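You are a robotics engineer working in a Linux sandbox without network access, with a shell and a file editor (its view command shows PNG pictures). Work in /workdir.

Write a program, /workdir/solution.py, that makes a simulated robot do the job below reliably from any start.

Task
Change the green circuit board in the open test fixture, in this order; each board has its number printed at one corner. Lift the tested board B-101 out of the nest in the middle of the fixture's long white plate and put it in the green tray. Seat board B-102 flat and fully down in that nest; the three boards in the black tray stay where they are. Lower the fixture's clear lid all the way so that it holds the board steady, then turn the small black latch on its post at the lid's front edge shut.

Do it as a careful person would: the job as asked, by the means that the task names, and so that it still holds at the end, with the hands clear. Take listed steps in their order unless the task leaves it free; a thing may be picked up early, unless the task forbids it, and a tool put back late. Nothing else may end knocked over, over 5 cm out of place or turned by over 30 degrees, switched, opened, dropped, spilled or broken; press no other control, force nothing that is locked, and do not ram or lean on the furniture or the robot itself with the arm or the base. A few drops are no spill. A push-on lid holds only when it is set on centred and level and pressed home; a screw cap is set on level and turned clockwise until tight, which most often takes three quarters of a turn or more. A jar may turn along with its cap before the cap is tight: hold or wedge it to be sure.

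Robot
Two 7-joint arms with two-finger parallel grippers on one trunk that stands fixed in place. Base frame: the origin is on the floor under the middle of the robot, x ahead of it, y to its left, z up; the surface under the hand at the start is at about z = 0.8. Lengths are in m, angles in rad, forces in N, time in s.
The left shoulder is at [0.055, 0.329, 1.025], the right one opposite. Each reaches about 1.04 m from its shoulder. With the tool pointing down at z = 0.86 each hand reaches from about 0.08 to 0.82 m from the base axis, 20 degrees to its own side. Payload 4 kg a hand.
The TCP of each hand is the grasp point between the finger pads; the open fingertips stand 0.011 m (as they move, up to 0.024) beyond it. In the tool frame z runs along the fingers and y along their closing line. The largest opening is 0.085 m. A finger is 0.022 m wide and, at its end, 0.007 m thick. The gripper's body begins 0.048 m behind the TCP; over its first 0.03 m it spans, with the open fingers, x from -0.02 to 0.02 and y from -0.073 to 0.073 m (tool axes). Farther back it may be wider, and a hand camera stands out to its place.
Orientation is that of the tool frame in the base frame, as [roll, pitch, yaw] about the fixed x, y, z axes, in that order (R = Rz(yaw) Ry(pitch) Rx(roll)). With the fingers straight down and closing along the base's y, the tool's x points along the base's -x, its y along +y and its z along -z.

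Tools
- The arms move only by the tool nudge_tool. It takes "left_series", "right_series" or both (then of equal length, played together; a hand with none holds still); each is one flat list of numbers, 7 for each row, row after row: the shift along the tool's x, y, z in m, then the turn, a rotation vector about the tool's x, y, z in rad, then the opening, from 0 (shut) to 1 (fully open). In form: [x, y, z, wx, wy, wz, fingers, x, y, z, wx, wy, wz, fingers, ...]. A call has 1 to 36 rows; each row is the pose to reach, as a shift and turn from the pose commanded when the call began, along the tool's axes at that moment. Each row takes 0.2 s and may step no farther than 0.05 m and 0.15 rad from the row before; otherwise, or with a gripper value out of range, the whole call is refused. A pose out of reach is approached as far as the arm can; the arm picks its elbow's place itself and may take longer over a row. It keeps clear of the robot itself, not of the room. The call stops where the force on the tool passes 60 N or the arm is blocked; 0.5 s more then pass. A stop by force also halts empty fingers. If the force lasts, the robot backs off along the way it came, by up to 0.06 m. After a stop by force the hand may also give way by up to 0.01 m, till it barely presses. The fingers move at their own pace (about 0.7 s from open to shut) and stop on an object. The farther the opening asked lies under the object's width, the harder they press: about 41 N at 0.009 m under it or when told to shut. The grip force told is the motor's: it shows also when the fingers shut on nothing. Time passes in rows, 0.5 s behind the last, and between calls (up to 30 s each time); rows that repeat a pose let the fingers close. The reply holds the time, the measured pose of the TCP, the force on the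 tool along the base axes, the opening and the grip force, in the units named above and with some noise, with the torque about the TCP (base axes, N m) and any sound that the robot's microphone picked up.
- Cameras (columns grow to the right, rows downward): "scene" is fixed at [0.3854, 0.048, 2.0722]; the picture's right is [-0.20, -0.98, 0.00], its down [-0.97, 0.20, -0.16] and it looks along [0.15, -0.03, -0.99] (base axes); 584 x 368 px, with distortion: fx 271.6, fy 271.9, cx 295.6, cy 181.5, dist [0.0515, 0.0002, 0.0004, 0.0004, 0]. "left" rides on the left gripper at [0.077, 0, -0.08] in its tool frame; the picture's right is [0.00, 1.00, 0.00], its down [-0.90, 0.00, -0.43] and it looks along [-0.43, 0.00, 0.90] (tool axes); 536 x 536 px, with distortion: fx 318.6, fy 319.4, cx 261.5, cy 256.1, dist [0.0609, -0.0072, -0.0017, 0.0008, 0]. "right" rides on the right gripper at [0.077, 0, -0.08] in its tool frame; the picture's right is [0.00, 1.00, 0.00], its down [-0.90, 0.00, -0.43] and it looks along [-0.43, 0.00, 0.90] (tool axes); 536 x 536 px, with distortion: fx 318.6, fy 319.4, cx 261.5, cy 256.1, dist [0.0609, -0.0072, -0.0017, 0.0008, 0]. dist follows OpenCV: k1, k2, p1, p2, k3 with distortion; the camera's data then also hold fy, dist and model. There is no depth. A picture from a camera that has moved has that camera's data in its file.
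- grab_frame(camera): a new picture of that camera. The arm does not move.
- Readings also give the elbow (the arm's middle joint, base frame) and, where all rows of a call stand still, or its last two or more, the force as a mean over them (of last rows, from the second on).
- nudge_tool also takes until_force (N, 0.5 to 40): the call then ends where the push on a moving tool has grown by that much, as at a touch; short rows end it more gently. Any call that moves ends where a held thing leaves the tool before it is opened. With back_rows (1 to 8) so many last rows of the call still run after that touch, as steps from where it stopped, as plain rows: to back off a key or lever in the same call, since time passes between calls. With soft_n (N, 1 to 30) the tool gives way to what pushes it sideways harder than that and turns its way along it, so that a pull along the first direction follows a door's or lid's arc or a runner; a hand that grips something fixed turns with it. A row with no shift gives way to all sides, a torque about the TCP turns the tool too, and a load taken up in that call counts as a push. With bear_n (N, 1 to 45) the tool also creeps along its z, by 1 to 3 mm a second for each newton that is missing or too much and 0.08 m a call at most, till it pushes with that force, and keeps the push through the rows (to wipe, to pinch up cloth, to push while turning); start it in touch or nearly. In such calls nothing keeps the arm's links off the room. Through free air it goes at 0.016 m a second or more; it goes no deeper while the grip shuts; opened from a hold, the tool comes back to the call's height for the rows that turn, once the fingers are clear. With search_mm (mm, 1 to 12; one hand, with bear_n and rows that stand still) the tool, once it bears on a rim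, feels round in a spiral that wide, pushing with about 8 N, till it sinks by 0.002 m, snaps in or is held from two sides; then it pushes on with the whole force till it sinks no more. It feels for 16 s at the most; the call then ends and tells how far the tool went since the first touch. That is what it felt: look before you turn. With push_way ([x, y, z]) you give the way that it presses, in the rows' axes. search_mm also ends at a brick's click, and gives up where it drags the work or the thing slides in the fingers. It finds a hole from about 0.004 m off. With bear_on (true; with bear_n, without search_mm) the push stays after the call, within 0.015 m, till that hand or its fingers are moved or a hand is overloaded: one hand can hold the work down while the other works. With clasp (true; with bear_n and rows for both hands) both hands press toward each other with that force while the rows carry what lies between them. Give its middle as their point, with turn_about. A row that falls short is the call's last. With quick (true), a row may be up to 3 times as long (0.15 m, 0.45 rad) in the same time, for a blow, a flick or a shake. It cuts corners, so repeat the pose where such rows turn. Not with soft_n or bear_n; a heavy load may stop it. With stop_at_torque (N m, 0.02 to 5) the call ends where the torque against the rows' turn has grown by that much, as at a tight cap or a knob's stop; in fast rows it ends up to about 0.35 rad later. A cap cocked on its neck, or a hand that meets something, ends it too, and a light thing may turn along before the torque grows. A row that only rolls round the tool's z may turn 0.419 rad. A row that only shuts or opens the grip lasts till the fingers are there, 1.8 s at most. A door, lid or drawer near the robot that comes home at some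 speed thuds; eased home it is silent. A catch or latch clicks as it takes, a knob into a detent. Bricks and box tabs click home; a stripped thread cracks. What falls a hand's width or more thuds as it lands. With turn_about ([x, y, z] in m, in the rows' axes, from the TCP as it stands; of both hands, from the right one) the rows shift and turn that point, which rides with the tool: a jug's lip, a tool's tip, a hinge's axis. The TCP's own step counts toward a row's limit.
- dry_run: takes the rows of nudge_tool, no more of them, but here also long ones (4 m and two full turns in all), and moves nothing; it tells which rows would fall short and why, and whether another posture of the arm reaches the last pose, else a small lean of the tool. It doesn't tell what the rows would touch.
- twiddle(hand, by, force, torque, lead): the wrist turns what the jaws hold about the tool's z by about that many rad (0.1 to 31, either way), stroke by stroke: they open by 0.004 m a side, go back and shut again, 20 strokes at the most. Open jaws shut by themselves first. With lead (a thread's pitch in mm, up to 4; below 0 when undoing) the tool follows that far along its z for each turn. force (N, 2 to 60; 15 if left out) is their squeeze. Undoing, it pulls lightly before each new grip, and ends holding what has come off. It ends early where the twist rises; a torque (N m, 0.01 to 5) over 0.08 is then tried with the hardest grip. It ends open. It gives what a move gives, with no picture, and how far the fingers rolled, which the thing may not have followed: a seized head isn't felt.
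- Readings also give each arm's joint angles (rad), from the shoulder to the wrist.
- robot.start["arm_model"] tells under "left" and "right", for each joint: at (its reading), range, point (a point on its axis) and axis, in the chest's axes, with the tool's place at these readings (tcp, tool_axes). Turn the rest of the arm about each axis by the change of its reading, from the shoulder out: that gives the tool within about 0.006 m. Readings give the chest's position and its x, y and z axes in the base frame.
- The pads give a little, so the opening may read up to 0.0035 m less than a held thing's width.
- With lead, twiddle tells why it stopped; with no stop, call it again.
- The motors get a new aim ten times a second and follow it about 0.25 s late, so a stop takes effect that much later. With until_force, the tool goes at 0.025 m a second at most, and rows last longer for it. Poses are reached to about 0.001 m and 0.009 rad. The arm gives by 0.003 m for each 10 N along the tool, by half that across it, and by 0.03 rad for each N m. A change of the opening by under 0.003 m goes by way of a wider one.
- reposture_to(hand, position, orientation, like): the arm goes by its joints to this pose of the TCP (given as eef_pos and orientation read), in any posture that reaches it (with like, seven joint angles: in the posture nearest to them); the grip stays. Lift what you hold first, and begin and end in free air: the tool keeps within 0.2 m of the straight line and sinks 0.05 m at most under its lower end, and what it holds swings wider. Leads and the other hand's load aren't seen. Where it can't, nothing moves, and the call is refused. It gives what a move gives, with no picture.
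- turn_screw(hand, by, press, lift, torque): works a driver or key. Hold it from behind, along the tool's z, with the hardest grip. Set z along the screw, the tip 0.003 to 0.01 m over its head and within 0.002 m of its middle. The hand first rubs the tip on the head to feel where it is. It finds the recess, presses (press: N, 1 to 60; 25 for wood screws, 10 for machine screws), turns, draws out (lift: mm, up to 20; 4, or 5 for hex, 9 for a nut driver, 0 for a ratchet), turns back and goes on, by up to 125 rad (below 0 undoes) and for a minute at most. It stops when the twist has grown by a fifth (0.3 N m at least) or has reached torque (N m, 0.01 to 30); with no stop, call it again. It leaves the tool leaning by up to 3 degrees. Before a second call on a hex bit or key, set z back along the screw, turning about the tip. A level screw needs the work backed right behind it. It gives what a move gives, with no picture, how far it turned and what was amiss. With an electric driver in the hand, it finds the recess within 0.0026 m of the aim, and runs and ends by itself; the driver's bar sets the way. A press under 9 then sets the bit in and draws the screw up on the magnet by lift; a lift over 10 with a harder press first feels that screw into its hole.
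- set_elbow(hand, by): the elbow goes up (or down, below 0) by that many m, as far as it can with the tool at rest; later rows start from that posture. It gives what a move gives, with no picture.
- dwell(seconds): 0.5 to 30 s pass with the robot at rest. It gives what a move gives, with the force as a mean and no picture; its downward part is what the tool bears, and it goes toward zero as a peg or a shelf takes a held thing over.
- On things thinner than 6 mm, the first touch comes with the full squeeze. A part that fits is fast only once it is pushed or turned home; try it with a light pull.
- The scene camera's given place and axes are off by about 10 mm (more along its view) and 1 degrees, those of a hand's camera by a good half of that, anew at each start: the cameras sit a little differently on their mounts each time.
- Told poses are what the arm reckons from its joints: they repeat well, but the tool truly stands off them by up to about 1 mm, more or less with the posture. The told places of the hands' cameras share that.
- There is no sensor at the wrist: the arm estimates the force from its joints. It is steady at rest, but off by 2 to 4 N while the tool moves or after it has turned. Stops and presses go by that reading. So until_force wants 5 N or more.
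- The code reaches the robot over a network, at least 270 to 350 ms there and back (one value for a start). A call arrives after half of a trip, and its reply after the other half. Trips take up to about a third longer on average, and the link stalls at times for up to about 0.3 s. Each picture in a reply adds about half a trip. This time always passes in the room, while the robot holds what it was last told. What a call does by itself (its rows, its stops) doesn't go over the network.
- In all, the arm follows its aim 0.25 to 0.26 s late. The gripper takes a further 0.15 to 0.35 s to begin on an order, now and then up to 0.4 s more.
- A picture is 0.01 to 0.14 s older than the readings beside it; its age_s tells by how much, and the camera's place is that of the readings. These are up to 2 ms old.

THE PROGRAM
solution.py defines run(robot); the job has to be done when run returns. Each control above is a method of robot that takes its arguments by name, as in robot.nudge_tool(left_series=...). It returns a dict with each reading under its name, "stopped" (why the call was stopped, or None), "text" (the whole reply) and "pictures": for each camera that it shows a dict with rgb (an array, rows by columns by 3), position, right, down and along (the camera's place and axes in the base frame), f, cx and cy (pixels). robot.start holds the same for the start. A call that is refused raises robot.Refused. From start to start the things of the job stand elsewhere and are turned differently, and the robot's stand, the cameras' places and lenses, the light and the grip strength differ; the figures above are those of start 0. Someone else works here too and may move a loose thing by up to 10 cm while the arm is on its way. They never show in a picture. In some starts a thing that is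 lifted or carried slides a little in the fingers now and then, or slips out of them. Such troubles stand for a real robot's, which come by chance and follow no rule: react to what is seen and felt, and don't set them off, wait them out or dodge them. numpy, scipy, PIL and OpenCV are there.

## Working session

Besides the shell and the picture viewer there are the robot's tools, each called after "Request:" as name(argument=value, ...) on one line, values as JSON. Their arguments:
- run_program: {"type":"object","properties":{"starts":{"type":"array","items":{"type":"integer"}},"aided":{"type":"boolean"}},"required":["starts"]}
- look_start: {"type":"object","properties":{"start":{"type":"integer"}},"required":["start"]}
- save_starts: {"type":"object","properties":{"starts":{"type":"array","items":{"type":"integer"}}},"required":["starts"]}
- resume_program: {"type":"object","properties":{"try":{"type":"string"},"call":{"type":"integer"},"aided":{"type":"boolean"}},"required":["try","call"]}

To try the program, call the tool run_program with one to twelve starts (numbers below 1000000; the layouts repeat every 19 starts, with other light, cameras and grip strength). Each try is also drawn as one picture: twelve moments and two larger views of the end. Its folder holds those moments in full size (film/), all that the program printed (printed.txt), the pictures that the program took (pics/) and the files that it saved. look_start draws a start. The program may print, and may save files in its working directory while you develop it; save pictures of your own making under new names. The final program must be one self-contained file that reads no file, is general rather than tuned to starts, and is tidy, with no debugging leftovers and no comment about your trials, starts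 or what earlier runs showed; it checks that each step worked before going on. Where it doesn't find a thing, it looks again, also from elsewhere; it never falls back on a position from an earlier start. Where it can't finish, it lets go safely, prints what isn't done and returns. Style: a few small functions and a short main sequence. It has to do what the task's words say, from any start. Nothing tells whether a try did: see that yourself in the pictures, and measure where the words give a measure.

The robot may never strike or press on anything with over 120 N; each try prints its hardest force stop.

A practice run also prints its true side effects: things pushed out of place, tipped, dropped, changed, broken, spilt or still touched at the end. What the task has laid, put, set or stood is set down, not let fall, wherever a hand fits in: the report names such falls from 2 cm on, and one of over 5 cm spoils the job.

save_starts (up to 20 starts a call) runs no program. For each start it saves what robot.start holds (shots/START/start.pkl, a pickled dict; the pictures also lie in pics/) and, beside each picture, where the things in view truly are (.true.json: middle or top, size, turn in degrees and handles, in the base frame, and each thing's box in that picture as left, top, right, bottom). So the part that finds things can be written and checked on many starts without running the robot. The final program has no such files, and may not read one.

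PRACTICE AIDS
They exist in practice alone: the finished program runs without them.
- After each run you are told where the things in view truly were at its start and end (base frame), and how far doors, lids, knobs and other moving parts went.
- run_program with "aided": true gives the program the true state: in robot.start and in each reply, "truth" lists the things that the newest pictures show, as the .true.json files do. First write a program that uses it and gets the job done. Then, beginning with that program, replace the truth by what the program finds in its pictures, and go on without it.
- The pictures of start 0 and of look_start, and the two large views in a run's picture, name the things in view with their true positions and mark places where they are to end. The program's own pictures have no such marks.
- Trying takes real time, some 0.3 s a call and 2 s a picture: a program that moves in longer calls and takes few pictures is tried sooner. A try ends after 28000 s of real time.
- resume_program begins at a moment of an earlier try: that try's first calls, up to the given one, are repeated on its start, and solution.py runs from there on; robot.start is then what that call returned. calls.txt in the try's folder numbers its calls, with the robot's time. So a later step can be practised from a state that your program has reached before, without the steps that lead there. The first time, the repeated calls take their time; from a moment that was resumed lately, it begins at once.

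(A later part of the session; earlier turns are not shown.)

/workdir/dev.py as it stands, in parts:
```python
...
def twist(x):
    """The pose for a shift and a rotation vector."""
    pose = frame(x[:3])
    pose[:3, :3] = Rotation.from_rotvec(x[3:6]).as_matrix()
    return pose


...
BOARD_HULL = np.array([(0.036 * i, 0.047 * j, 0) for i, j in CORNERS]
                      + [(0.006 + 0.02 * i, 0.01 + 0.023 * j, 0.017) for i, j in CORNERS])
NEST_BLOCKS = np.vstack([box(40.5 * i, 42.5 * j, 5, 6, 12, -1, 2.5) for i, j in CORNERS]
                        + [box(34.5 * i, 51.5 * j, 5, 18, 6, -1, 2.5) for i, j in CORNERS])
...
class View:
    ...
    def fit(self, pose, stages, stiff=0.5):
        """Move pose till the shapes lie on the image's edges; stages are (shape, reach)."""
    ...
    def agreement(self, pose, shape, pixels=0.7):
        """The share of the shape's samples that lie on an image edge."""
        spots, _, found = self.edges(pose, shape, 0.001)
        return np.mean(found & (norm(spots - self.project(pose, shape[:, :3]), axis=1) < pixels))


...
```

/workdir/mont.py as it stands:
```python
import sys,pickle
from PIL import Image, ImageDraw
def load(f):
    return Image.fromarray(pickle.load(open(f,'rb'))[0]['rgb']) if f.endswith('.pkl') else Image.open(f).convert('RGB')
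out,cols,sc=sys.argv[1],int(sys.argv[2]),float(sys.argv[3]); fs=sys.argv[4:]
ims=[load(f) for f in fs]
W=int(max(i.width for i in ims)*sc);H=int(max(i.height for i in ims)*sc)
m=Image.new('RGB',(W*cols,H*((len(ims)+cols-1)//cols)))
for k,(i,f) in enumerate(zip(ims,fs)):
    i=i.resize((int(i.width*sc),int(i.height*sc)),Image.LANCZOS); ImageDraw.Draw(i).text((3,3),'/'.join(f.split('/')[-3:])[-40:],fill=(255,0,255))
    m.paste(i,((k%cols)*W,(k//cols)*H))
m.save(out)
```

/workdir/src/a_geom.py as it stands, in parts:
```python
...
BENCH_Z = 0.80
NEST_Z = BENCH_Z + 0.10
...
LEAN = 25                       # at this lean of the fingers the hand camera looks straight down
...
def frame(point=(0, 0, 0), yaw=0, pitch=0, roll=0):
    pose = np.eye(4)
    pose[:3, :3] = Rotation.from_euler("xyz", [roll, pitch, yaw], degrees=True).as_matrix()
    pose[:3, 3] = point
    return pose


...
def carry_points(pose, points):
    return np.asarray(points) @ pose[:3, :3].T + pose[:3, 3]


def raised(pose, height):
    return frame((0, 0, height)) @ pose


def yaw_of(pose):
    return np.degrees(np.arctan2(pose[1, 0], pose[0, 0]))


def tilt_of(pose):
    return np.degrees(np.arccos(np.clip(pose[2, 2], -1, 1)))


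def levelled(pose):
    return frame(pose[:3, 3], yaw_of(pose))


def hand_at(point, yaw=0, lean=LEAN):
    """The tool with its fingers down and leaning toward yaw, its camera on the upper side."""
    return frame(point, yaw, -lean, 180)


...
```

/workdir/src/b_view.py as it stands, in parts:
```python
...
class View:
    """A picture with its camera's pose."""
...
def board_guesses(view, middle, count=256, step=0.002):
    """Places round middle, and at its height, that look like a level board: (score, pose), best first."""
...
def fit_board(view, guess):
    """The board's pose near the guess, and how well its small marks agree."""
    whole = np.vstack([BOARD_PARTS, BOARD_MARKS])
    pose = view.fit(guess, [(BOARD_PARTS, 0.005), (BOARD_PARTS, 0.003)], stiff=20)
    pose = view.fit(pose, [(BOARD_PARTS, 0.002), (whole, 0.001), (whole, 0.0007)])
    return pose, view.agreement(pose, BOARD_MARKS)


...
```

```bash
cd /workdir; cat > src/c_arm.py <<'E'


# ------------------------------------------------------------------ moving

class Slipped(Exception):
    """The board has left the fingers."""


class Arm:
    """One arm with its gripper and camera."""

    UPRIGHT = frame(roll=180)

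    def __init__(self, robot, side):
        self.robot, self.side = robot, side
        self.mount = np.eye(4)      # the camera's true pose in the frame of its told one
        self.opening = 1.0
        self.held = None            # pose of the board in the tool's frame
        self.read(robot.start)
        self.lens = inv(self.pose) @ self.look().told

    def read(self, reply):
        roll, pitch, yaw = np.degrees(reply[self.side + "_orientation"])
        self.pose = frame(reply[self.side + "_eef_pos"], yaw, pitch, roll)
        self.gap = reply[self.side + "_finger_gap"]
        self.reply = reply
        if self.held is not None and self.gap < 0.02:
            self.held = None
            raise Slipped

    def look(self):
        reply = self.robot.grab_frame(camera=self.side)
        self.read(reply)
        return View(reply["pictures"][self.side], self.mount)

    def steps(self, goals, step, turn):
        """Poses from here through the goals. The yaw keeps off the side where the wrist's roll ends."""
        def numbers(pose):
            angles = Rotation.from_matrix((pose @ self.UPRIGHT)[:3, :3]).as_euler("zyx"[::-1], degrees=True)
            return np.r_[pose[:3, 3], (angles[2] + 220) % 360 - 220, angles[1], angles[0]]

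        poses, last = [], numbers(self.pose)
        for goal in map(numbers, goals):
            count = int(max(norm(goal[:3] - last[:3]) / step, abs(goal[3:] - last[3:]).sum() / turn)) + 1
            poses += [frame(x[:3], *x[3:]) @ self.UPRIGHT for x in np.linspace(last, goal, count + 1)[1:]]
            last = goal
        return poses

    def series(self, poses):
        rows = [inv(self.pose) @ pose for pose in poses]
        return {self.side + "_series": [float(value) for row in rows for value in (
            *row[:3, 3], *Rotation.from_matrix(row[:3, :3]).as_rotvec(), self.opening)]}

    def move(self, *goals, step=0.04, turn=7.0, **options):
        """Go through the goals; False if the move was stopped."""
        poses = self.steps(goals, step, turn)
        while poses:
            count = 24 if len(poses) > 36 or len(goals) < 9 and turn > 4 and step > 0.01 else 36
            reply = self.robot.nudge_tool(**self.series(poses[:count]), **options)
            print(self.side, reply["clock"], np.round(poses[:count][-1][:3, 3], 4), reply[self.side + "_eef_pos"], round(yaw_of(poses[:count][-1])), reply[self.side + "_contact_force"], reply[self.side + "_finger_gap"], reply[self.side + "_joint angles"], reply["stopped"], reply["text"].split("chest axes")[1].split("\n")[1:])  # DEBUG
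            self.read(reply)
            if reply["stopped"]:
                return False
            poses = poses[count:]
        return True

    def reaches(self, *goals):
        reply = self.robot.dry_run(**self.series(self.steps(goals, 0.25, 30)))
        print("dry", {k: v for k, v in reply.items()})  # DEBUG
        return "short" not in reply["text"] or "no row" in reply["text"]

    def settle(self, goal):
        """Go to the goal and correct what the arm misses it by."""
        for _ in range(3):
            self.move(goal)
            miss = inv(goal) @ self.pose
            if norm(miss[:3, 3]) < 0.0006 and norm(Rotation.from_matrix(miss[:3, :3]).as_rotvec()) < 0.008:
                break

    def grip(self, gap):
        self.opening = min(1.0, gap / 0.085)
        self.move(self.pose)

    def travel(self, goal, height=BENCH_Z + 0.24):
        """Go to the goal over the things on the bench."""
        way = [raised(pose, max(0, height - pose[2, 3])) for pose in (self.pose, goal)]
        return self.move(*way, goal)

    def go_home(self):
        """Come to the waiting place with the elbow up and every joint well inside its range."""
        self.move(raised(self.pose, max(0, BENCH_Z + 0.3 - self.pose[2, 3])))
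        point = (0.45, 0.2, BENCH_Z + 0.32) if self.side == "left" else (0.52, -0.33, BENCH_Z + 0.36)
        self.read(self.robot.reposture_to(
            hand=self.side, position=list(point), orientation=[np.pi, -np.radians(LEAN), 0.0],
            like=[0.3 * (self.side == "left"), 0.1, 0.0, 1.6, 0.0, 1.0, -0.3 * (self.side == "left")]))
        print(self.side, "home", self.reply["clock"], self.reply[self.side + "_joint angles"], self.reply["stopped"])  # DEBUG

    def eye_on(self, point, distance, yaw=0, lean=LEAN):
        """The tool pose that puts the point in the middle of the picture, that far from the camera."""
        hand = hand_at((0, 0, 0), yaw, lean)
        return frame(point - carry_points(hand @ self.lens, (0, 0, distance))) @ hand
E
cat > src/d_exp.py <<'E'
def grasp_pose(board, flip=0, lean=LEAN):
    tip = hand_at((0.003, 0, 0.005 + 0.011 * np.sin(np.radians(lean))), 0, lean)
    return board @ frame((0.006, 0.010, 0), flip) @ tip @ frame((0, 0, -0.022))

def bar_at(nest, angle):
    return carry_points(nest @ frame((0.193, -0.057, 0.019), pitch=angle), (-0.3155, 0, 0.013))

def run(robot):
    np.set_printoptions(precision=4, suppress=True, linewidth=200)
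    L, R = Arm(robot, "left"), Arm(robot, "right")
    R.go_home(); L.go_home()
    L.move(hand_at((0.58, 0.13, 1.12)))
    v = L.look()
    G = board_guesses(v, np.array([0.7, 0.13, NEST_Z])); print([(round(s, 2), p[:3, 3]) for s, p in G])
    nest = levelled(fit_board(v, G[0][1])[0])
    for yaw, lean, d in ((0, 25, 0.2), (-45, 28, 0.18), (0, 50, 0.17), (25, 30, 0.18), (0, 25, 0.16)):
        L.move(L.eye_on(carry_points(nest, (0.015, 0, 0)), d, yaw, lean))
        p, a = fit_board(L.look(), nest); print("view", p[:3, 3], yaw_of(p), tilt_of(p), a)
    L.reaches(hand_at((0.9, 0.1, 1.0))); L.reaches(hand_at((0.6, 0.1, 1.0)))
    t = [o for o in robot.start["truth"] if o["name"] == "board nest"][0]["top"] if "truth" in robot.start else (0.742, 0.127, 0.9)
    nest = frame(np.array(t) + (0, 0, 0.001))
    L.move(hand_at(carry_points(nest, (-0.15, -0.05, 0.2))))
    grip = lambda a, back=0.008, lean=62: hand_at(bar_at(nest, a), 0, lean) @ frame((0, 0, -back), -90)
    L.opening = 0.3
    L.move(grip(72, 0.13)); L.look(); L.move(grip(72, 0.05)); L.look(); L.move(grip(72), until_force=8); L.grip(0.007)
    L.move(*[grip(a) for a in np.linspace(72, 4, 24)[1:]])
    L.move(grip(-0.6), step=0.002, until_force=12); print(inv(grip(0)) @ L.pose)
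    L.grip(0.025); L.move(grip(0, 0.06)); L.move(raised(L.pose, 0.1))
    L.opening = 1; L.move(L.eye_on(carry_points(nest, (-0.10, -0.09, 0.03)), 0.2)); L.look()
    L.go_home()
    pivot = nest @ frame((-0.115, -0.142, 0.032))
    wing = lambda a: pivot @ frame(yaw=a) @ hand_at((-0.0085, 0, 0.0047), 0, LEAN) @ frame((0, 0, -0.024))
    R.opening = 0.016 / 0.085
    R.travel(raised(wing(90), 0.04)); R.look(); R.settle(raised(wing(90), 0.02)); R.move(wing(90), step=0.003, until_force=8); R.look()
    R.grip(0.002); print(R.reply["text"])
    for a in (75, 60, 45, 30, 15, 5, 0, -3):
        R.move(*[wing(b) for b in (a + 3, a)]); print(a, R.reply["right_wrist_torque"], R.reply["right_grip_force"])
    R.look(); R.grip(0.016); R.move(raised(R.pose, 0.05)); R.look(); R.go_home()
    L.move(L.eye_on(carry_points(nest, (-0.10, -0.09, 0.03)), 0.2)); L.look(); L.go_home()
E
cat src/a_geom.py src/b_view.py src/c_arm.py src/d_exp.py > solution.py
```

```text
(no output)
```

Request:
run_program(starts=[0])

```text
start 0: the program crashed; ended at 0 s after 1 calls; force stops 0; side effects: none; picture: runs/005_start0/film.png
truly, at the start (base frame, m): circuit board middle [0.742, 0.127, 0.909], turned 90.0 degrees; green tray top [0.256, -0.127, 0.803], turned 76.0 degrees; circuit board middle [0.322, 0.111, 0.809], turned 130.0 degrees; board nest top [0.742, 0.127, 0.9], turned 90.0 degrees; acrylic fixture lid middle [0.889, 0.119, 1.099], turned to 72.0 degrees (shut 0.0, open 72.0); lid latch middle [0.627, -0.016, 0.936], turned to 90.0 degrees (shut 0.0, open 90.0); module cover middle [0.548, 0.299, 0.979], turned 90.0 degrees; electronics module middle [0.54, 0.299, 0.971], turned 90.0 degrees; circuit board middle [0.474, -0.435, 0.813], turned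 87.0 degrees; module cover middle [0.52, 0.435, 0.818], turned 93.0 degrees; grey case cover middle [0.5, -0.235, 0.806], turned 94.0 degrees; programming plug middle [0.45, 0.545, 0.847], turned 90.0 degrees; electronics module middle [0.512, 0.435, 0.81], turned 93.0 degrees; circuit board middle [0.567, -0.435, 0.813], turned 93.0 degrees; board tray middle [0.52, -0.495, 0.811], turned 90.0 degrees; programming lead middle [0.572, 0.473, 0.813]
truly, at the end (base frame, m): circuit board middle [0.742, 0.127, 0.909], turned 90.0 degrees; green tray top [0.256, -0.127, 0.803], turned 76.0 degrees; circuit board middle [0.322, 0.111, 0.809], turned 130.0 degrees; board nest top [0.742, 0.127, 0.9], turned 90.0 degrees; acrylic fixture lid middle [0.889, 0.119, 1.099], turned to 72.0 degrees (shut 0.0, open 72.0); lid latch middle [0.627, -0.016, 0.936], turned to 90.0 degrees (shut 0.0, open 90.0); module cover middle [0.548, 0.299, 0.979], turned 90.0 degrees; electronics module middle [0.54, 0.299, 0.971], turned 90.0 degrees; circuit board middle [0.474, -0.435, 0.813], turned 87.0 degrees; module cover middle [0.52, 0.435, 0.818], turned 93.0 degrees; grey case cover middle [0.5, -0.235, 0.806], turned 94.0 degrees; programming plug middle [0.45, 0.545, 0.847], turned 90.0 degrees; electronics module middle [0.512, 0.435, 0.81], turned 93.0 degrees; circuit board middle [0.567, -0.435, 0.813], turned 93.0 degrees; board tray middle [0.52, -0.495, 0.811], turned 90.0 degrees; programming lead middle [0.572, 0.473, 0.813]
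truly, parts that move: acrylic fixture lid turns from 0 (shut) to 72 (open) degrees: 72 at the start, 72 to 72 on the way, 72 at the end; lid latch turns from 0 (shut) to 90 (open) degrees: 90 at the start, 90 to 90 on the way, 90 at the end
Traceback (most recent call last):
  File "solution.py", line 349, in run
    L, R = Arm(robot, "left"), Arm(robot, "right")
           ~~~^^^^^^^^^^^^^^^
  File "solution.py", line 258, in __init__
    self.lens = inv(self.pose) @ self.look().told
                                 ~~~~~~~~~^^
  File "solution.py", line 271, in look
    self.read(reply)
    ~~~~~~~~~^^^^^^^
  File "solution.py", line 261, in read
    roll, pitch, yaw = np.degrees(reply[self.side + "_orientation"])
                                  ~~~~~^^^^^^^^^^^^^^^^^^^^^^^^^^^^
KeyError: 'left_orientation'
```

```bash
cd /workdir; python3 - <<'E'
s=open('src/c_arm.py').read()
s=s.replace('''        self.lens = inv(self.pose) @ self.look().told
''','''        self.lens = inv(self.pose) @ View(robot.grab_frame(camera=side)["pictures"][side]).told
''')
s=s.replace('''        reply = self.robot.grab_frame(camera=self.side)
        self.read(reply)
        return View(reply["pictures"][self.side], self.mount)
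''','''        view = View(self.robot.grab_frame(camera=self.side)["pictures"][self.side], self.mount)
        self.pose = view.told @ inv(self.lens)
        return view
''')
open('src/c_arm.py','w').write(s)
E
cat src/a_geom.py src/b_view.py src/c_arm.py src/d_exp.py > solution.py
```

```text
(no output)
```

Request:
run_program(starts=[0])

```text
start 0: the program ran to its end; ended at 114 s after 63 calls; force stops 0; side effects: none; picture: runs/006_start0/film.png
truly, at the start (base frame, m): circuit board middle [0.742, 0.127, 0.909], turned 90.0 degrees; green tray top [0.256, -0.127, 0.803], turned 76.0 degrees; circuit board middle [0.322, 0.111, 0.809], turned 130.0 degrees; board nest top [0.742, 0.127, 0.9], turned 90.0 degrees; acrylic fixture lid middle [0.889, 0.119, 1.099], turned to 72.0 degrees (shut 0.0, open 72.0); lid latch middle [0.627, -0.016, 0.936], turned to 90.0 degrees (shut 0.0, open 90.0); module cover middle [0.548, 0.299, 0.979], turned 90.0 degrees; electronics module middle [0.54, 0.299, 0.971], turned 90.0 degrees; circuit board middle [0.474, -0.435, 0.813], turned 87.0 degrees; module cover middle [0.52, 0.435, 0.818], turned 93.0 degrees; grey case cover middle [0.5, -0.235, 0.806], turned 94.0 degrees; programming plug middle [0.45, 0.545, 0.847], turned 90.0 degrees; electronics module middle [0.512, 0.435, 0.81], turned 93.0 degrees; circuit board middle [0.567, -0.435, 0.813], turned 93.0 degrees; board tray middle [0.52, -0.495, 0.811], turned 90.0 degrees; programming lead middle [0.572, 0.473, 0.813]
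truly, at the end (base frame, m): circuit board middle [0.742, 0.127, 0.909], turned 90.0 degrees; green tray top [0.256, -0.127, 0.803], turned 76.0 degrees; circuit board middle [0.322, 0.111, 0.809], turned 130.0 degrees; board nest top [0.742, 0.127, 0.9], turned 90.0 degrees; acrylic fixture lid middle [0.751, 0.119, 0.931], turned to -0.0 degrees (shut 0.0, open 72.0); lid latch middle [0.627, -0.015, 0.936], turned to -0.0 degrees (shut 0.0, open 90.0); module cover middle [0.548, 0.299, 0.979], turned 90.0 degrees; electronics module middle [0.54, 0.299, 0.971], turned 90.0 degrees; module cover middle [0.505, 0.085, 0.818], turned 86.0 degrees; electronics module middle [0.497, 0.086, 0.81], turned 86.0 degrees; tray-side clamp lever middle [0.76, -0.165, 0.955], turned to -0.0 degrees (shut 0.0, open 58.0); sprung pressure fingers middle [0.741, 0.117, 0.919], slid to 0.0014 (shut 0.0, open 0.003); grey case cover middle [0.5, -0.235, 0.806], turned 94.0 degrees; circuit board middle [0.474, -0.435, 0.813], turned 87.0 degrees; circuit board middle [0.567, -0.435, 0.813], turned 93.0 degrees; white nest plate middle [0.742, 0.113, 0.9], turned 90.0 degrees
truly, parts that move: acrylic fixture lid turns from 0 (shut) to 72 (open) degrees: 72 at the start, -0 to 72 on the way, -0 at the end; lid latch turns from 0 (shut) to 90 (open) degrees: 90 at the start, 0 to 90 on the way, -0 at the end; tray-side clamp lever turns from 0 (shut) to 58 (open) degrees: -0 at the start, -0 to -0 on the way, -0 at the end; tray-side clamp arm turns from 0 (shut) to 90 (open) degrees: 0 at the start, 0 to 0 on the way, 0 at the end; console-side clamp lever turns from 0 (shut) to 58 (open) degrees: -0 at the start, -0 to -0 on the way, -0 at the end; sprung pressure fingers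 slides from 0 (shut) to 3 (open) mm: -0 at the start, -0 to 1.4 on the way, 1.4 at the end; console-side clamp arm turns from 0 (shut) to 90 (open) degrees: 0 at the start, 0 to 0 on the way, 0 at the end; air cylinder barrel turns from 0 (shut) to -40 (open) degrees: -34.5 at the start, -34.5 to 0 on the way, 0 at the end
0.3551, -0.301, 1.323]
right joints allow a turn about the tool's z of: [4.712, -2.443]
chest position: [0.0, -0.0001, 1.0249]
chest axes: [[1.0, 0.0, 0.0], [0.0, 1.0, 0.0], [0.0, 0.0, 1.0]]
right 88.9 [ 0.6222 -0.033   0.9595] [0.6229, -0.0329, 0.9591] 75 [6.4, 1.5, -1.2] 0.0056 [0.161, 0.691, -0.284, 1.271, -0.208, 0.942, 1.054] None []
75 [0.01, 0.28, 0.05] 14.5
right 90.3 [ 0.6177 -0.0311  0.9595] [0.6189, -0.0313, 0.9588] 60 [9.1, 1.7, -0.1] 0.0056 [0.244, 0.62, -0.19, 1.388, -0.22, 0.805, 0.791] None []
60 [-0.1, 0.47, 0.17] 14.4
right 91.7 [ 0.6138 -0.0282  0.9595] [0.6151, -0.0284, 0.9592] 45 [10.0, 0.3, 0.3] 0.0056 [0.391, 0.569, -0.051, 1.466, -0.187, 0.705, 0.475] None []
45 [0.1, 0.24, 0.08] 14.6
right 93.1 [ 0.6109 -0.0243  0.9595] [0.612, -0.0251, 0.9595] 30 [14.3, 0.9, -0.9] 0.0056 [0.572, 0.548, 0.119, 1.497, -0.127, 0.667, 0.124] None []
30 [0.22, 0.36, 0.08] 14.5
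right 94.5 [ 0.609  -0.0198  0.9595] [0.6092, -0.0209, 0.9599] 15 [11.0, -0.4, -1.0] 0.0056 [0.763, 0.565, 0.3, 1.485, -0.063, 0.688, -0.241] None []
15 [0.05, -0.15, -0.01] 14.6
right 95.9 [ 0.6084 -0.0166  0.9595] [0.6081, -0.0177, 0.9601] 5 [11.6, -0.9, -0.4] 0.0056 [0.871, 0.597, 0.41, 1.449, -0.033, 0.74, -0.466] None []
5 [-0.02, 0.14, 0.0] 14.8
right 97.1 [ 0.6084 -0.015   0.9595] [0.6079, -0.0163, 0.9605] 0 [10.5, -2.5, -0.2] 0.0056 [0.906, 0.62, 0.449, 1.415, -0.031, 0.785, -0.562] None ['heard: click']
0 [-0.17, 0.14, -0.18] 15.2
right 98.4 [ 0.6084 -0.014   0.9595] [0.6079, -0.0155, 0.9605] -3 [6.0, -5.2, 2.2] 0.0063 [0.929, 0.632, 0.473, 1.4, -0.024, 0.806, -0.613] None []
-3 [-0.31, 0.08, 0.26] 15.5
right 100.6 [ 0.6075 -0.016   0.9604] [0.6078, -0.0154, 0.9606] -2 [1.0, 1.4, -0.3] 0.0159 [0.932, 0.634, 0.475, 1.398, -0.021, 0.808, -0.614] None []
right 101.8 [ 0.6078 -0.0154  1.0106] [0.6044, -0.0104, 1.0091] -2 [3.4, 1.9, 0.4] 0.0159 [0.923, 0.588, 0.469, 1.3, -0.021, 0.948, -0.602] None []
right 103.9 [ 0.6037 -0.0108  1.1   ] [0.6036, -0.0106, 1.0993] -2 [2.4, 1.8, 1.9] 0.0159 [0.897, 0.546, 0.466, 1.072, -0.012, 1.208, -0.574] None []
right home 107.2 [0.079, 0.035, 0.091, 1.548, -0.01, 1.124, 0.014] None
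left 109.4 [0.6076 0.0372 1.026 ] [0.6085, 0.0375, 1.0255] 0 [-0.1, 0.8, 0.8] 0.0851 [0.552, 0.52, -0.098, 1.326, 0.368, 0.969, -0.791] None []
left 111.0 [0.6083 0.0374 1.1   ] [0.6076, 0.0381, 1.1004] 0 [0.6, 2.0, -1.1] 0.0851 [0.545, 0.485, -0.113, 1.143, 0.333, 1.173, -0.712] None []
left home 113.6 [0.347, -0.051, -0.105, 1.765, 0.209, 1.037, -0.525] None
```

```bash
cd /workdir; cut -c1-330 runs/006_start0/printed.txt | grep -v -E '^(chest|left_)'; ls runs/006_start0/pics/*.png | xargs -n1 basename | tr '\n' ' '
```

```text
right 1.8 [ 0.3738 -0.3362  1.1291] [0.3738, -0.3362, 1.1291] 180 [-0.3, 0.1, -0.3] 0.0851 [1.819, -0.483, 1.225, 1.621, 0.457, 1.684, 2.559] None []
right home 10.1 [-0.003, 0.035, 0.0, 1.552, 0.0, 1.117, 0.005] None
left 11.1 [0.3738 0.3354 1.1293] [0.3738, 0.3354, 1.1293] 180 [1.0, 0.7, -0.1] 0.0851 [-1.854, -0.236, -1.475, 1.567, -0.236, 1.595, -2.766] None []
left home 18.6 [0.171, -0.044, -0.278, 1.754, 0.202, 1.042, -0.522] None
left 20.3 [0.58 0.13 1.12] [0.5799, 0.1294, 1.1201] 0 [-0.2, 2.5, 2.1] 0.0851 [0.337, 0.311, -0.195, 1.346, 0.297, 1.121, -0.588] None []
[(np.float32(0.54), array([0.743, 0.121, 0.9  ])), (np.float32(0.19), array([0.767, 0.203, 0.9  ])), (np.float32(0.15), array([0.725, 0.193, 0.9  ]))]
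left 23.0 [0.7213 0.1221 1.0014] [0.7219, 0.1214, 1.0022] 0 [-0.4, 1.5, 1.8] 0.0851 [0.297, 0.688, -0.152, 1.11, 0.316, 0.965, -0.522] None []
view [0.7404 0.1222 0.9068] 0.021015469353997344 0.2138283504434388 0.9821428571428571
left 25.9 [0.7287 0.1492 0.9795] [0.7281, 0.1489, 0.9801] -45 [-0.4, 1.9, 2.1] 0.0851 [-0.155, 0.777, -0.606, 1.164, 0.197, 0.869, 0.476] None []
view [0.7373 0.125  0.9067] 0.004116430121805123 0.19843307550481043 0.9821428571428571
left 29.2 [0.6969 0.1221 0.9507] [0.6976, 0.1229, 0.9503] 0 [0.0, 1.3, 2.0] 0.0851 [0.922, 0.658, 0.677, 1.808, 0.056, -0.014, -0.581] None []
view [0.7381 0.1226 0.9054] -0.05311967433938321 0.32389502264367226 0.9910714285714286
left 32.1 [0.7185 0.1048 0.9781] [0.7183, 0.1048, 0.9778] 25 [0.6, 1.9, 2.8] 0.0851 [0.82, 0.822, 0.691, 1.096, -0.126, 0.977, -0.784] None []
view [0.7418 0.1216 0.9069] -0.05026295561221157 0.3110472426749619 1.0
left 34.7 [0.721  0.1221 0.9614] [0.7208, 0.1227, 0.9614] 0 [-0.5, 1.4, 1.8] 0.0851 [0.579, 0.717, 0.41, 1.22, -0.185, 0.827, -0.225] None []
view [0.7404 0.1224 0.907 ] 0.03281742571591164 0.2377366472267708 0.9821428571428571
dry {'stopped': None, 'text': 'left hand would fall short: row 1 (row 1: joint 4 at its end (1 is at the shoulder); short by 0.053 m and 0.0 rad; no clear posture reaches the last pose from here; it does with the tool turned by [0.0, -0.524, 0.0] rad about the base axes)', 'left hand would fall short': 'row 1 (row 1: joint 4 at 
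dry {'stopped': None, 'text': 'every row is in reach', 'every row is in reach': '', 'pictures': {}}
left 37.6 [0.592 0.077 1.101] [0.5921, 0.0765, 1.1016] 0 [-0.1, 1.4, 1.6] 0.0851 [0.873, 0.41, 0.494, 1.292, -0.005, 1.086, -0.45] None []
left 43.2 [0.7241 0.0705 1.271 ] [0.7246, 0.0706, 1.2705] 83 [0.0, 0.0, 2.5] 0.0259 [1.019, 0.449, 0.881, 1.141, -0.171, 0.712, -1.735] None []
left 44.4 [0.7351 0.07   1.2851] [0.7349, 0.0702, 1.2852] 90 [0.4, -0.7, 2.9] 0.0259 [1.119, 0.508, 1.021, 1.134, -0.11, 0.665, -1.937] None []
left 46.2 [0.8057 0.07   1.2475] [0.8052, 0.0708, 1.2476] 90 [0.3, 0.0, 1.7] 0.0259 [0.906, 0.649, 0.904, 0.991, -0.218, 0.635, -1.887] None []
left 49.1 [0.8428 0.07   1.2278] [0.8436, 0.0695, 1.2279] 90 [-1.7, -0.6, -0.2] 0.0259 [0.799, 0.731, 0.846, 0.88, -0.267, 0.644, -1.864] None []
left 51.5 [0.8436 0.0695 1.2279] [0.8424, 0.0696, 1.2275] 90 [-3.1, 0.0, -3.4] 0.0096 [0.803, 0.731, 0.848, 0.885, -0.269, 0.642, -1.869] None []
left 56.9 [0.6141 0.07   0.9587] [0.6155, 0.0708, 0.9586] 90 [-2.1, -2.8, -1.7] 0.0096 [1.426, 0.801, 1.037, 2.08, -0.297, -0.286, -2.121] None []
left 60.3 [0.6123 0.07   0.9335] [0.614, 0.0708, 0.9365] 90 [2.1, -0.5, 1.5] 0.0096 [1.4, 0.838, 0.99, 2.093, -0.314, -0.332, -2.136] None []
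[[ 1.     -0.0026  0.0016  0.0008]
 [ 0.0026  1.     -0.0015  0.0005]
 [-0.0016  0.0015  1.      0.0015]
 [ 0.      0.      0.      1.    ]]
left 62.4 [0.614  0.0708 0.9365] [0.613, 0.071, 0.9344] 90 [0.1, 1.4, 0.1] 0.0255 [1.398, 0.841, 0.986, 2.096, -0.316, -0.337, -2.138] None []
left 63.6 [0.5665 0.07   0.9612] [0.5662, 0.0703, 0.9611] 90 [0.4, 2.0, -0.6] 0.0255 [1.587, 0.785, 1.122, 2.187, -0.333, -0.279, -2.133] None []
left 65.0 [0.5662 0.0703 1.0611] [0.5657, 0.0707, 1.0609] 90 [0.1, 1.9, -0.8] 0.0255 [1.778, 0.634, 1.412, 2.075, -0.314, 0.005, -1.99] None []
left 70.6 [0.6044 0.0398 1.0287] [0.6046, 0.0396, 1.0289] 7 [0.0, 2.7, -0.1] 0.0851 [0.77, 0.506, 0.305, 1.339, 0.038, 0.941, -0.649] None []
left 71.8 [0.6076 0.0372 1.026 ] [0.6077, 0.037, 1.0263] 0 [-0.2, 2.3, -0.6] 0.0851 [0.796, 0.517, 0.305, 1.344, 0.098, 0.923, -0.604] None []
left 73.5 [0.6078 0.0374 1.1   ] [0.6075, 0.0377, 1.1002] 0 [0.9, 3.0, -0.7] 0.0851 [0.778, 0.482, 0.298, 1.159, 0.091, 1.138, -0.565] None []
left home 76.0 [0.379, -0.047, -0.077, 1.759, 0.211, 1.045, -0.524] None
right 80.8 [ 0.627  -0.0336  0.9995] [0.6259, -0.0326, 0.9994] 90 [2.7, 0.2, 1.0] 0.0159 [0.131, 0.763, -0.347, 1.011, -0.178, 1.244, 1.248] None []
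right 82.3 [ 0.627  -0.0336  0.9795] [0.6279, -0.0332, 0.9803] 90 [1.7, -0.6, 0.4] 0.0159 [0.126, 0.778, -0.349, 1.045, -0.178, 1.197, 1.264] None []
right 83.4 [ 0.627  -0.0336  0.9795] [0.6269, -0.0338, 0.9791] 90 [1.2, -1.1, 1.5] 0.0159 [0.124, 0.775, -0.349, 1.054, -0.178, 1.19, 1.265] None []
right 85.6 [ 0.627  -0.0336  0.9595] [0.6272, -0.0335, 0.9586] 90 [2.2, 0.5, 0.8] 0.0159 [0.117, 0.789, -0.353, 1.1, -0.18, 1.131, 1.279] None []
right 87.5 [ 0.6271 -0.0339  0.9587] [0.6275, -0.0335, 0.959] 90 [2.8, 0.1, 0.2] 0.0056 [0.119, 0.789, -0.353, 1.1, -0.18, 1.131, 1.278] None []
clock: 87.5
right_eef_pos: [0.6275, -0.0335, 0.959]
right_orientation: [3.14, -0.44, 1.565]
right_contact_force: [2.8, 0.1, 0.2]
right_mean force: [2.69, 0.12, 0.29]
right_wrist_torque: [0.05, 0.47, 0.25]
right_finger_gap: 0.0056
right_grip_force: 14.3
right_joint angles: [0.119, 0.789, -0.353, 1.1, -0.18, 1.131, 1.278]
right_elbow: [0.3551, -0.301, 1.323]
right joints allow a turn about the tool's z of: [4.712, -2.443]
right 88.9 [ 0.6222 -0.033   0.9595] [0.6229, -0.0329, 0.9591] 75 [6.4, 1.5, -1.2] 0.0056 [0.161, 0.691, -0.284, 1.271, -0.208, 0.942, 1.054] None []
75 [0.01, 0.28, 0.05] 14.5
right 90.3 [ 0.6177 -0.0311  0.9595] [0.6189, -0.0313, 0.9588] 60 [9.1, 1.7, -0.1] 0.0056 [0.244, 0.62, -0.19, 1.388, -0.22, 0.805, 0.791] None []
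60 [-0.1, 0.47, 0.17] 14.4
right 91.7 [ 0.6138 -0.0282  0.9595] [0.6151, -0.0284, 0.9592] 45 [10.0, 0.3, 0.3] 0.0056 [0.391, 0.569, -0.051, 1.466, -0.187, 0.705, 0.475] None []
45 [0.1, 0.24, 0.08] 14.6
right 93.1 [ 0.6109 -0.0243  0.9595] [0.612, -0.0251, 0.9595] 30 [14.3, 0.9, -0.9] 0.0056 [0.572, 0.548, 0.119, 1.497, -0.127, 0.667, 0.124] None []
30 [0.22, 0.36, 0.08] 14.5
right 94.5 [ 0.609  -0.0198  0.9595] [0.6092, -0.0209, 0.9599] 15 [11.0, -0.4, -1.0] 0.0056 [0.763, 0.565, 0.3, 1.485, -0.063, 0.688, -0.241] None []
15 [0.05, -0.15, -0.01] 14.6
right 95.9 [ 0.6084 -0.0166  0.9595] [0.6081, -0.0177, 0.9601] 5 [11.6, -0.9, -0.4] 0.0056 [0.871, 0.597, 0.41, 1.449, -0.033, 0.74, -0.466] None []
5 [-0.02, 0.14, 0.0] 14.8
right 97.1 [ 0.6084 -0.015   0.9595] [0.6079, -0.0163, 0.9605] 0 [10.5, -2.5, -0.2] 0.0056 [0.906, 0.62, 0.449, 1.415, -0.031, 0.785, -0.562] None ['heard: click']
0 [-0.17, 0.14, -0.18] 15.2
right 98.4 [ 0.6084 -0.014   0.9595] [0.6079, -0.0155, 0.9605] -3 [6.0, -5.2, 2.2] 0.0063 [0.929, 0.632, 0.473, 1.4, -0.024, 0.806, -0.613] None []
-3 [-0.31, 0.08, 0.26] 15.5
right 100.6 [ 0.6075 -0.016   0.9604] [0.6078, -0.0154, 0.9606] -2 [1.0, 1.4, -0.3] 0.0159 [0.932, 0.634, 0.475, 1.398, -0.021, 0.808, -0.614] None []
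right 101.8 [ 0.6078 -0.0154  1.0106] [0.6044, -0.0104, 1.0091] -2 [3.4, 1.9, 0.4] 0.0159 [0.923, 0.588, 0.469, 1.3, -0.021, 0.948, -0.602] None []
right 103.9 [ 0.6037 -0.0108  1.1   ] [0.6036, -0.0106, 1.0993] -2 [2.4, 1.8, 1.9] 0.0159 [0.897, 0.546, 0.466, 1.072, -0.012, 1.208, -0.574] None []
right home 107.2 [0.079, 0.035, 0.091, 1.548, -0.01, 1.124, 0.014] None
left 109.4 [0.6076 0.0372 1.026 ] [0.6085, 0.0375, 1.0255] 0 [-0.1, 0.8, 0.8] 0.0851 [0.552, 0.52, -0.098, 1.326, 0.368, 0.969, -0.791] None []
left 111.0 [0.6083 0.0374 1.1   ] [0.6076, 0.0381, 1.1004] 0 [0.6, 2.0, -1.1] 0.0851 [0.545, 0.485, -0.113, 1.143, 0.333, 1.173, -0.712] None []
left home 113.6 [0.347, -0.051, -0.105, 1.765, 0.209, 1.037, -0.525] None
000_left.png 000_right.png 000_scene.png 001_left.png 002_right.png 010_left.png 012_left.png 015_left.png 017_left.png 020_left.png 022_left.png 030_left.png 032_left.png 046_left.png 051_right.png 056_right.png 069_right.png 072_right.png 078_left.png 
```

```bash
cd /workdir; cat > util.py <<'E'
import json,glob,cv2,numpy as np
def pic(f):
    d=json.load(open(f[:-4]+'.json')); d={k:(np.array(v) if isinstance(v,list) else v) for k,v in d.items()}; d['rgb']=cv2.imread(f)[...,::-1].copy(); return d
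E
cd runs/006_start0/pics; python3 ../../../mont.py ../../../pics/m1.png 3 0.9 030_left.png 032_left.png 046_left.png 051_right.png 069_right.png 078_left.png; cd /workdir
cat > t4.py <<'E'
from dev import *
from util import *
np.set_printoptions(precision=2,suppress=True,linewidth=200)
V=[View(pic(f'runs/006_start0/pics/{k:03d}_left.png')) for k in (12,15,17,20,22)]
g=frame((0.740,0.122,0.906)); P=[fit_board(v,g)[0] for v in V]
def calib(V,P):
    def misses(x):
        board=frame(x[6:9],x[9]); out=[x[:3]/0.005*0.15,x[3:6]/0.01*0.15]
        for v,p in zip(V,P):
            seen=v.told@twist(x[:6])@inv(v.camera)@p
            out.append((carry_points(seen,BOARD_HULL)-carry_points(board,BOARD_HULL)).ravel()*1000)
        return np.concatenate(out)
    r=optimize.least_squares(misses,np.r_[np.zeros(6),P[0][:3,3],yaw_of(P[0])],x_scale='jac'); return r.x,r.fun.std()
for sel in ([0,1,2,3,4],[1,2,3,4],[0,1,2],[1,3,4]):
    x,s=calib([V[i] for i in sel],[P[i] for i in sel]); print(sel,x[:9]*1000,x[9],s)
x,s=calib(V,P)
for v in V:
    v=View(v.picture,twist(x[:6])); b=frame(x[6:9],x[9]); p,a=fit_board(v,b)
    n=v.fit(p,[(NEST_BLOCKS,0.002),(NEST_BLOCKS,0.001)],stiff=200); d=inv(p)@n
    print(p[:3,3]*1000,round(yaw_of(p),2),'blocks',d[:3,3]*1000,round(yaw_of(d),2),v.agreement(n,NEST_BLOCKS))
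E
python3 t4.py
```

```text
[0, 1, 2, 3, 4] [ -3.87  -2.12   5.86  -1.99  -3.76   0.22 742.02 126.84 901.02] 0.0014423241620902644 0.12341141493003777
[1, 2, 3, 4] [ -3.84  -2.16   5.81  -2.07  -3.94   0.2  742.02 126.82 901.09] 0.003003546492174436 0.13353811136231877
[0, 1, 2] [ -3.98  -1.96   5.78  -2.46  -3.69  -0.19 741.82 127.02 900.98] 0.03347577262455286 0.08566000098257377
[1, 3, 4] [ -3.9   -1.9    8.86  -1.95  -4.06  -2.66 741.9  126.79 898.09] 0.15747874904981363 0.08382183948266475
[742.05 126.87 900.97] 0.01 blocks [ 0.32 -0.09  0.96] -0.06 0.8203125
[741.9  126.73 900.94] 0.0 blocks [0.33 0.06 0.49] -0.03 0.71875
[742.1  127.06 900.85] 0.04 blocks [-0.25 -0.02 -0.68] 0.02 0.6796875
[741.92 126.66 901.22] -0.05 blocks [ 0.05 -0.05  0.65] 0.03 0.8203125
[742.13 126.87 901.12] 0.02 blocks [ 0.24 -0.04  0.01] 0.05 0.6640625
```

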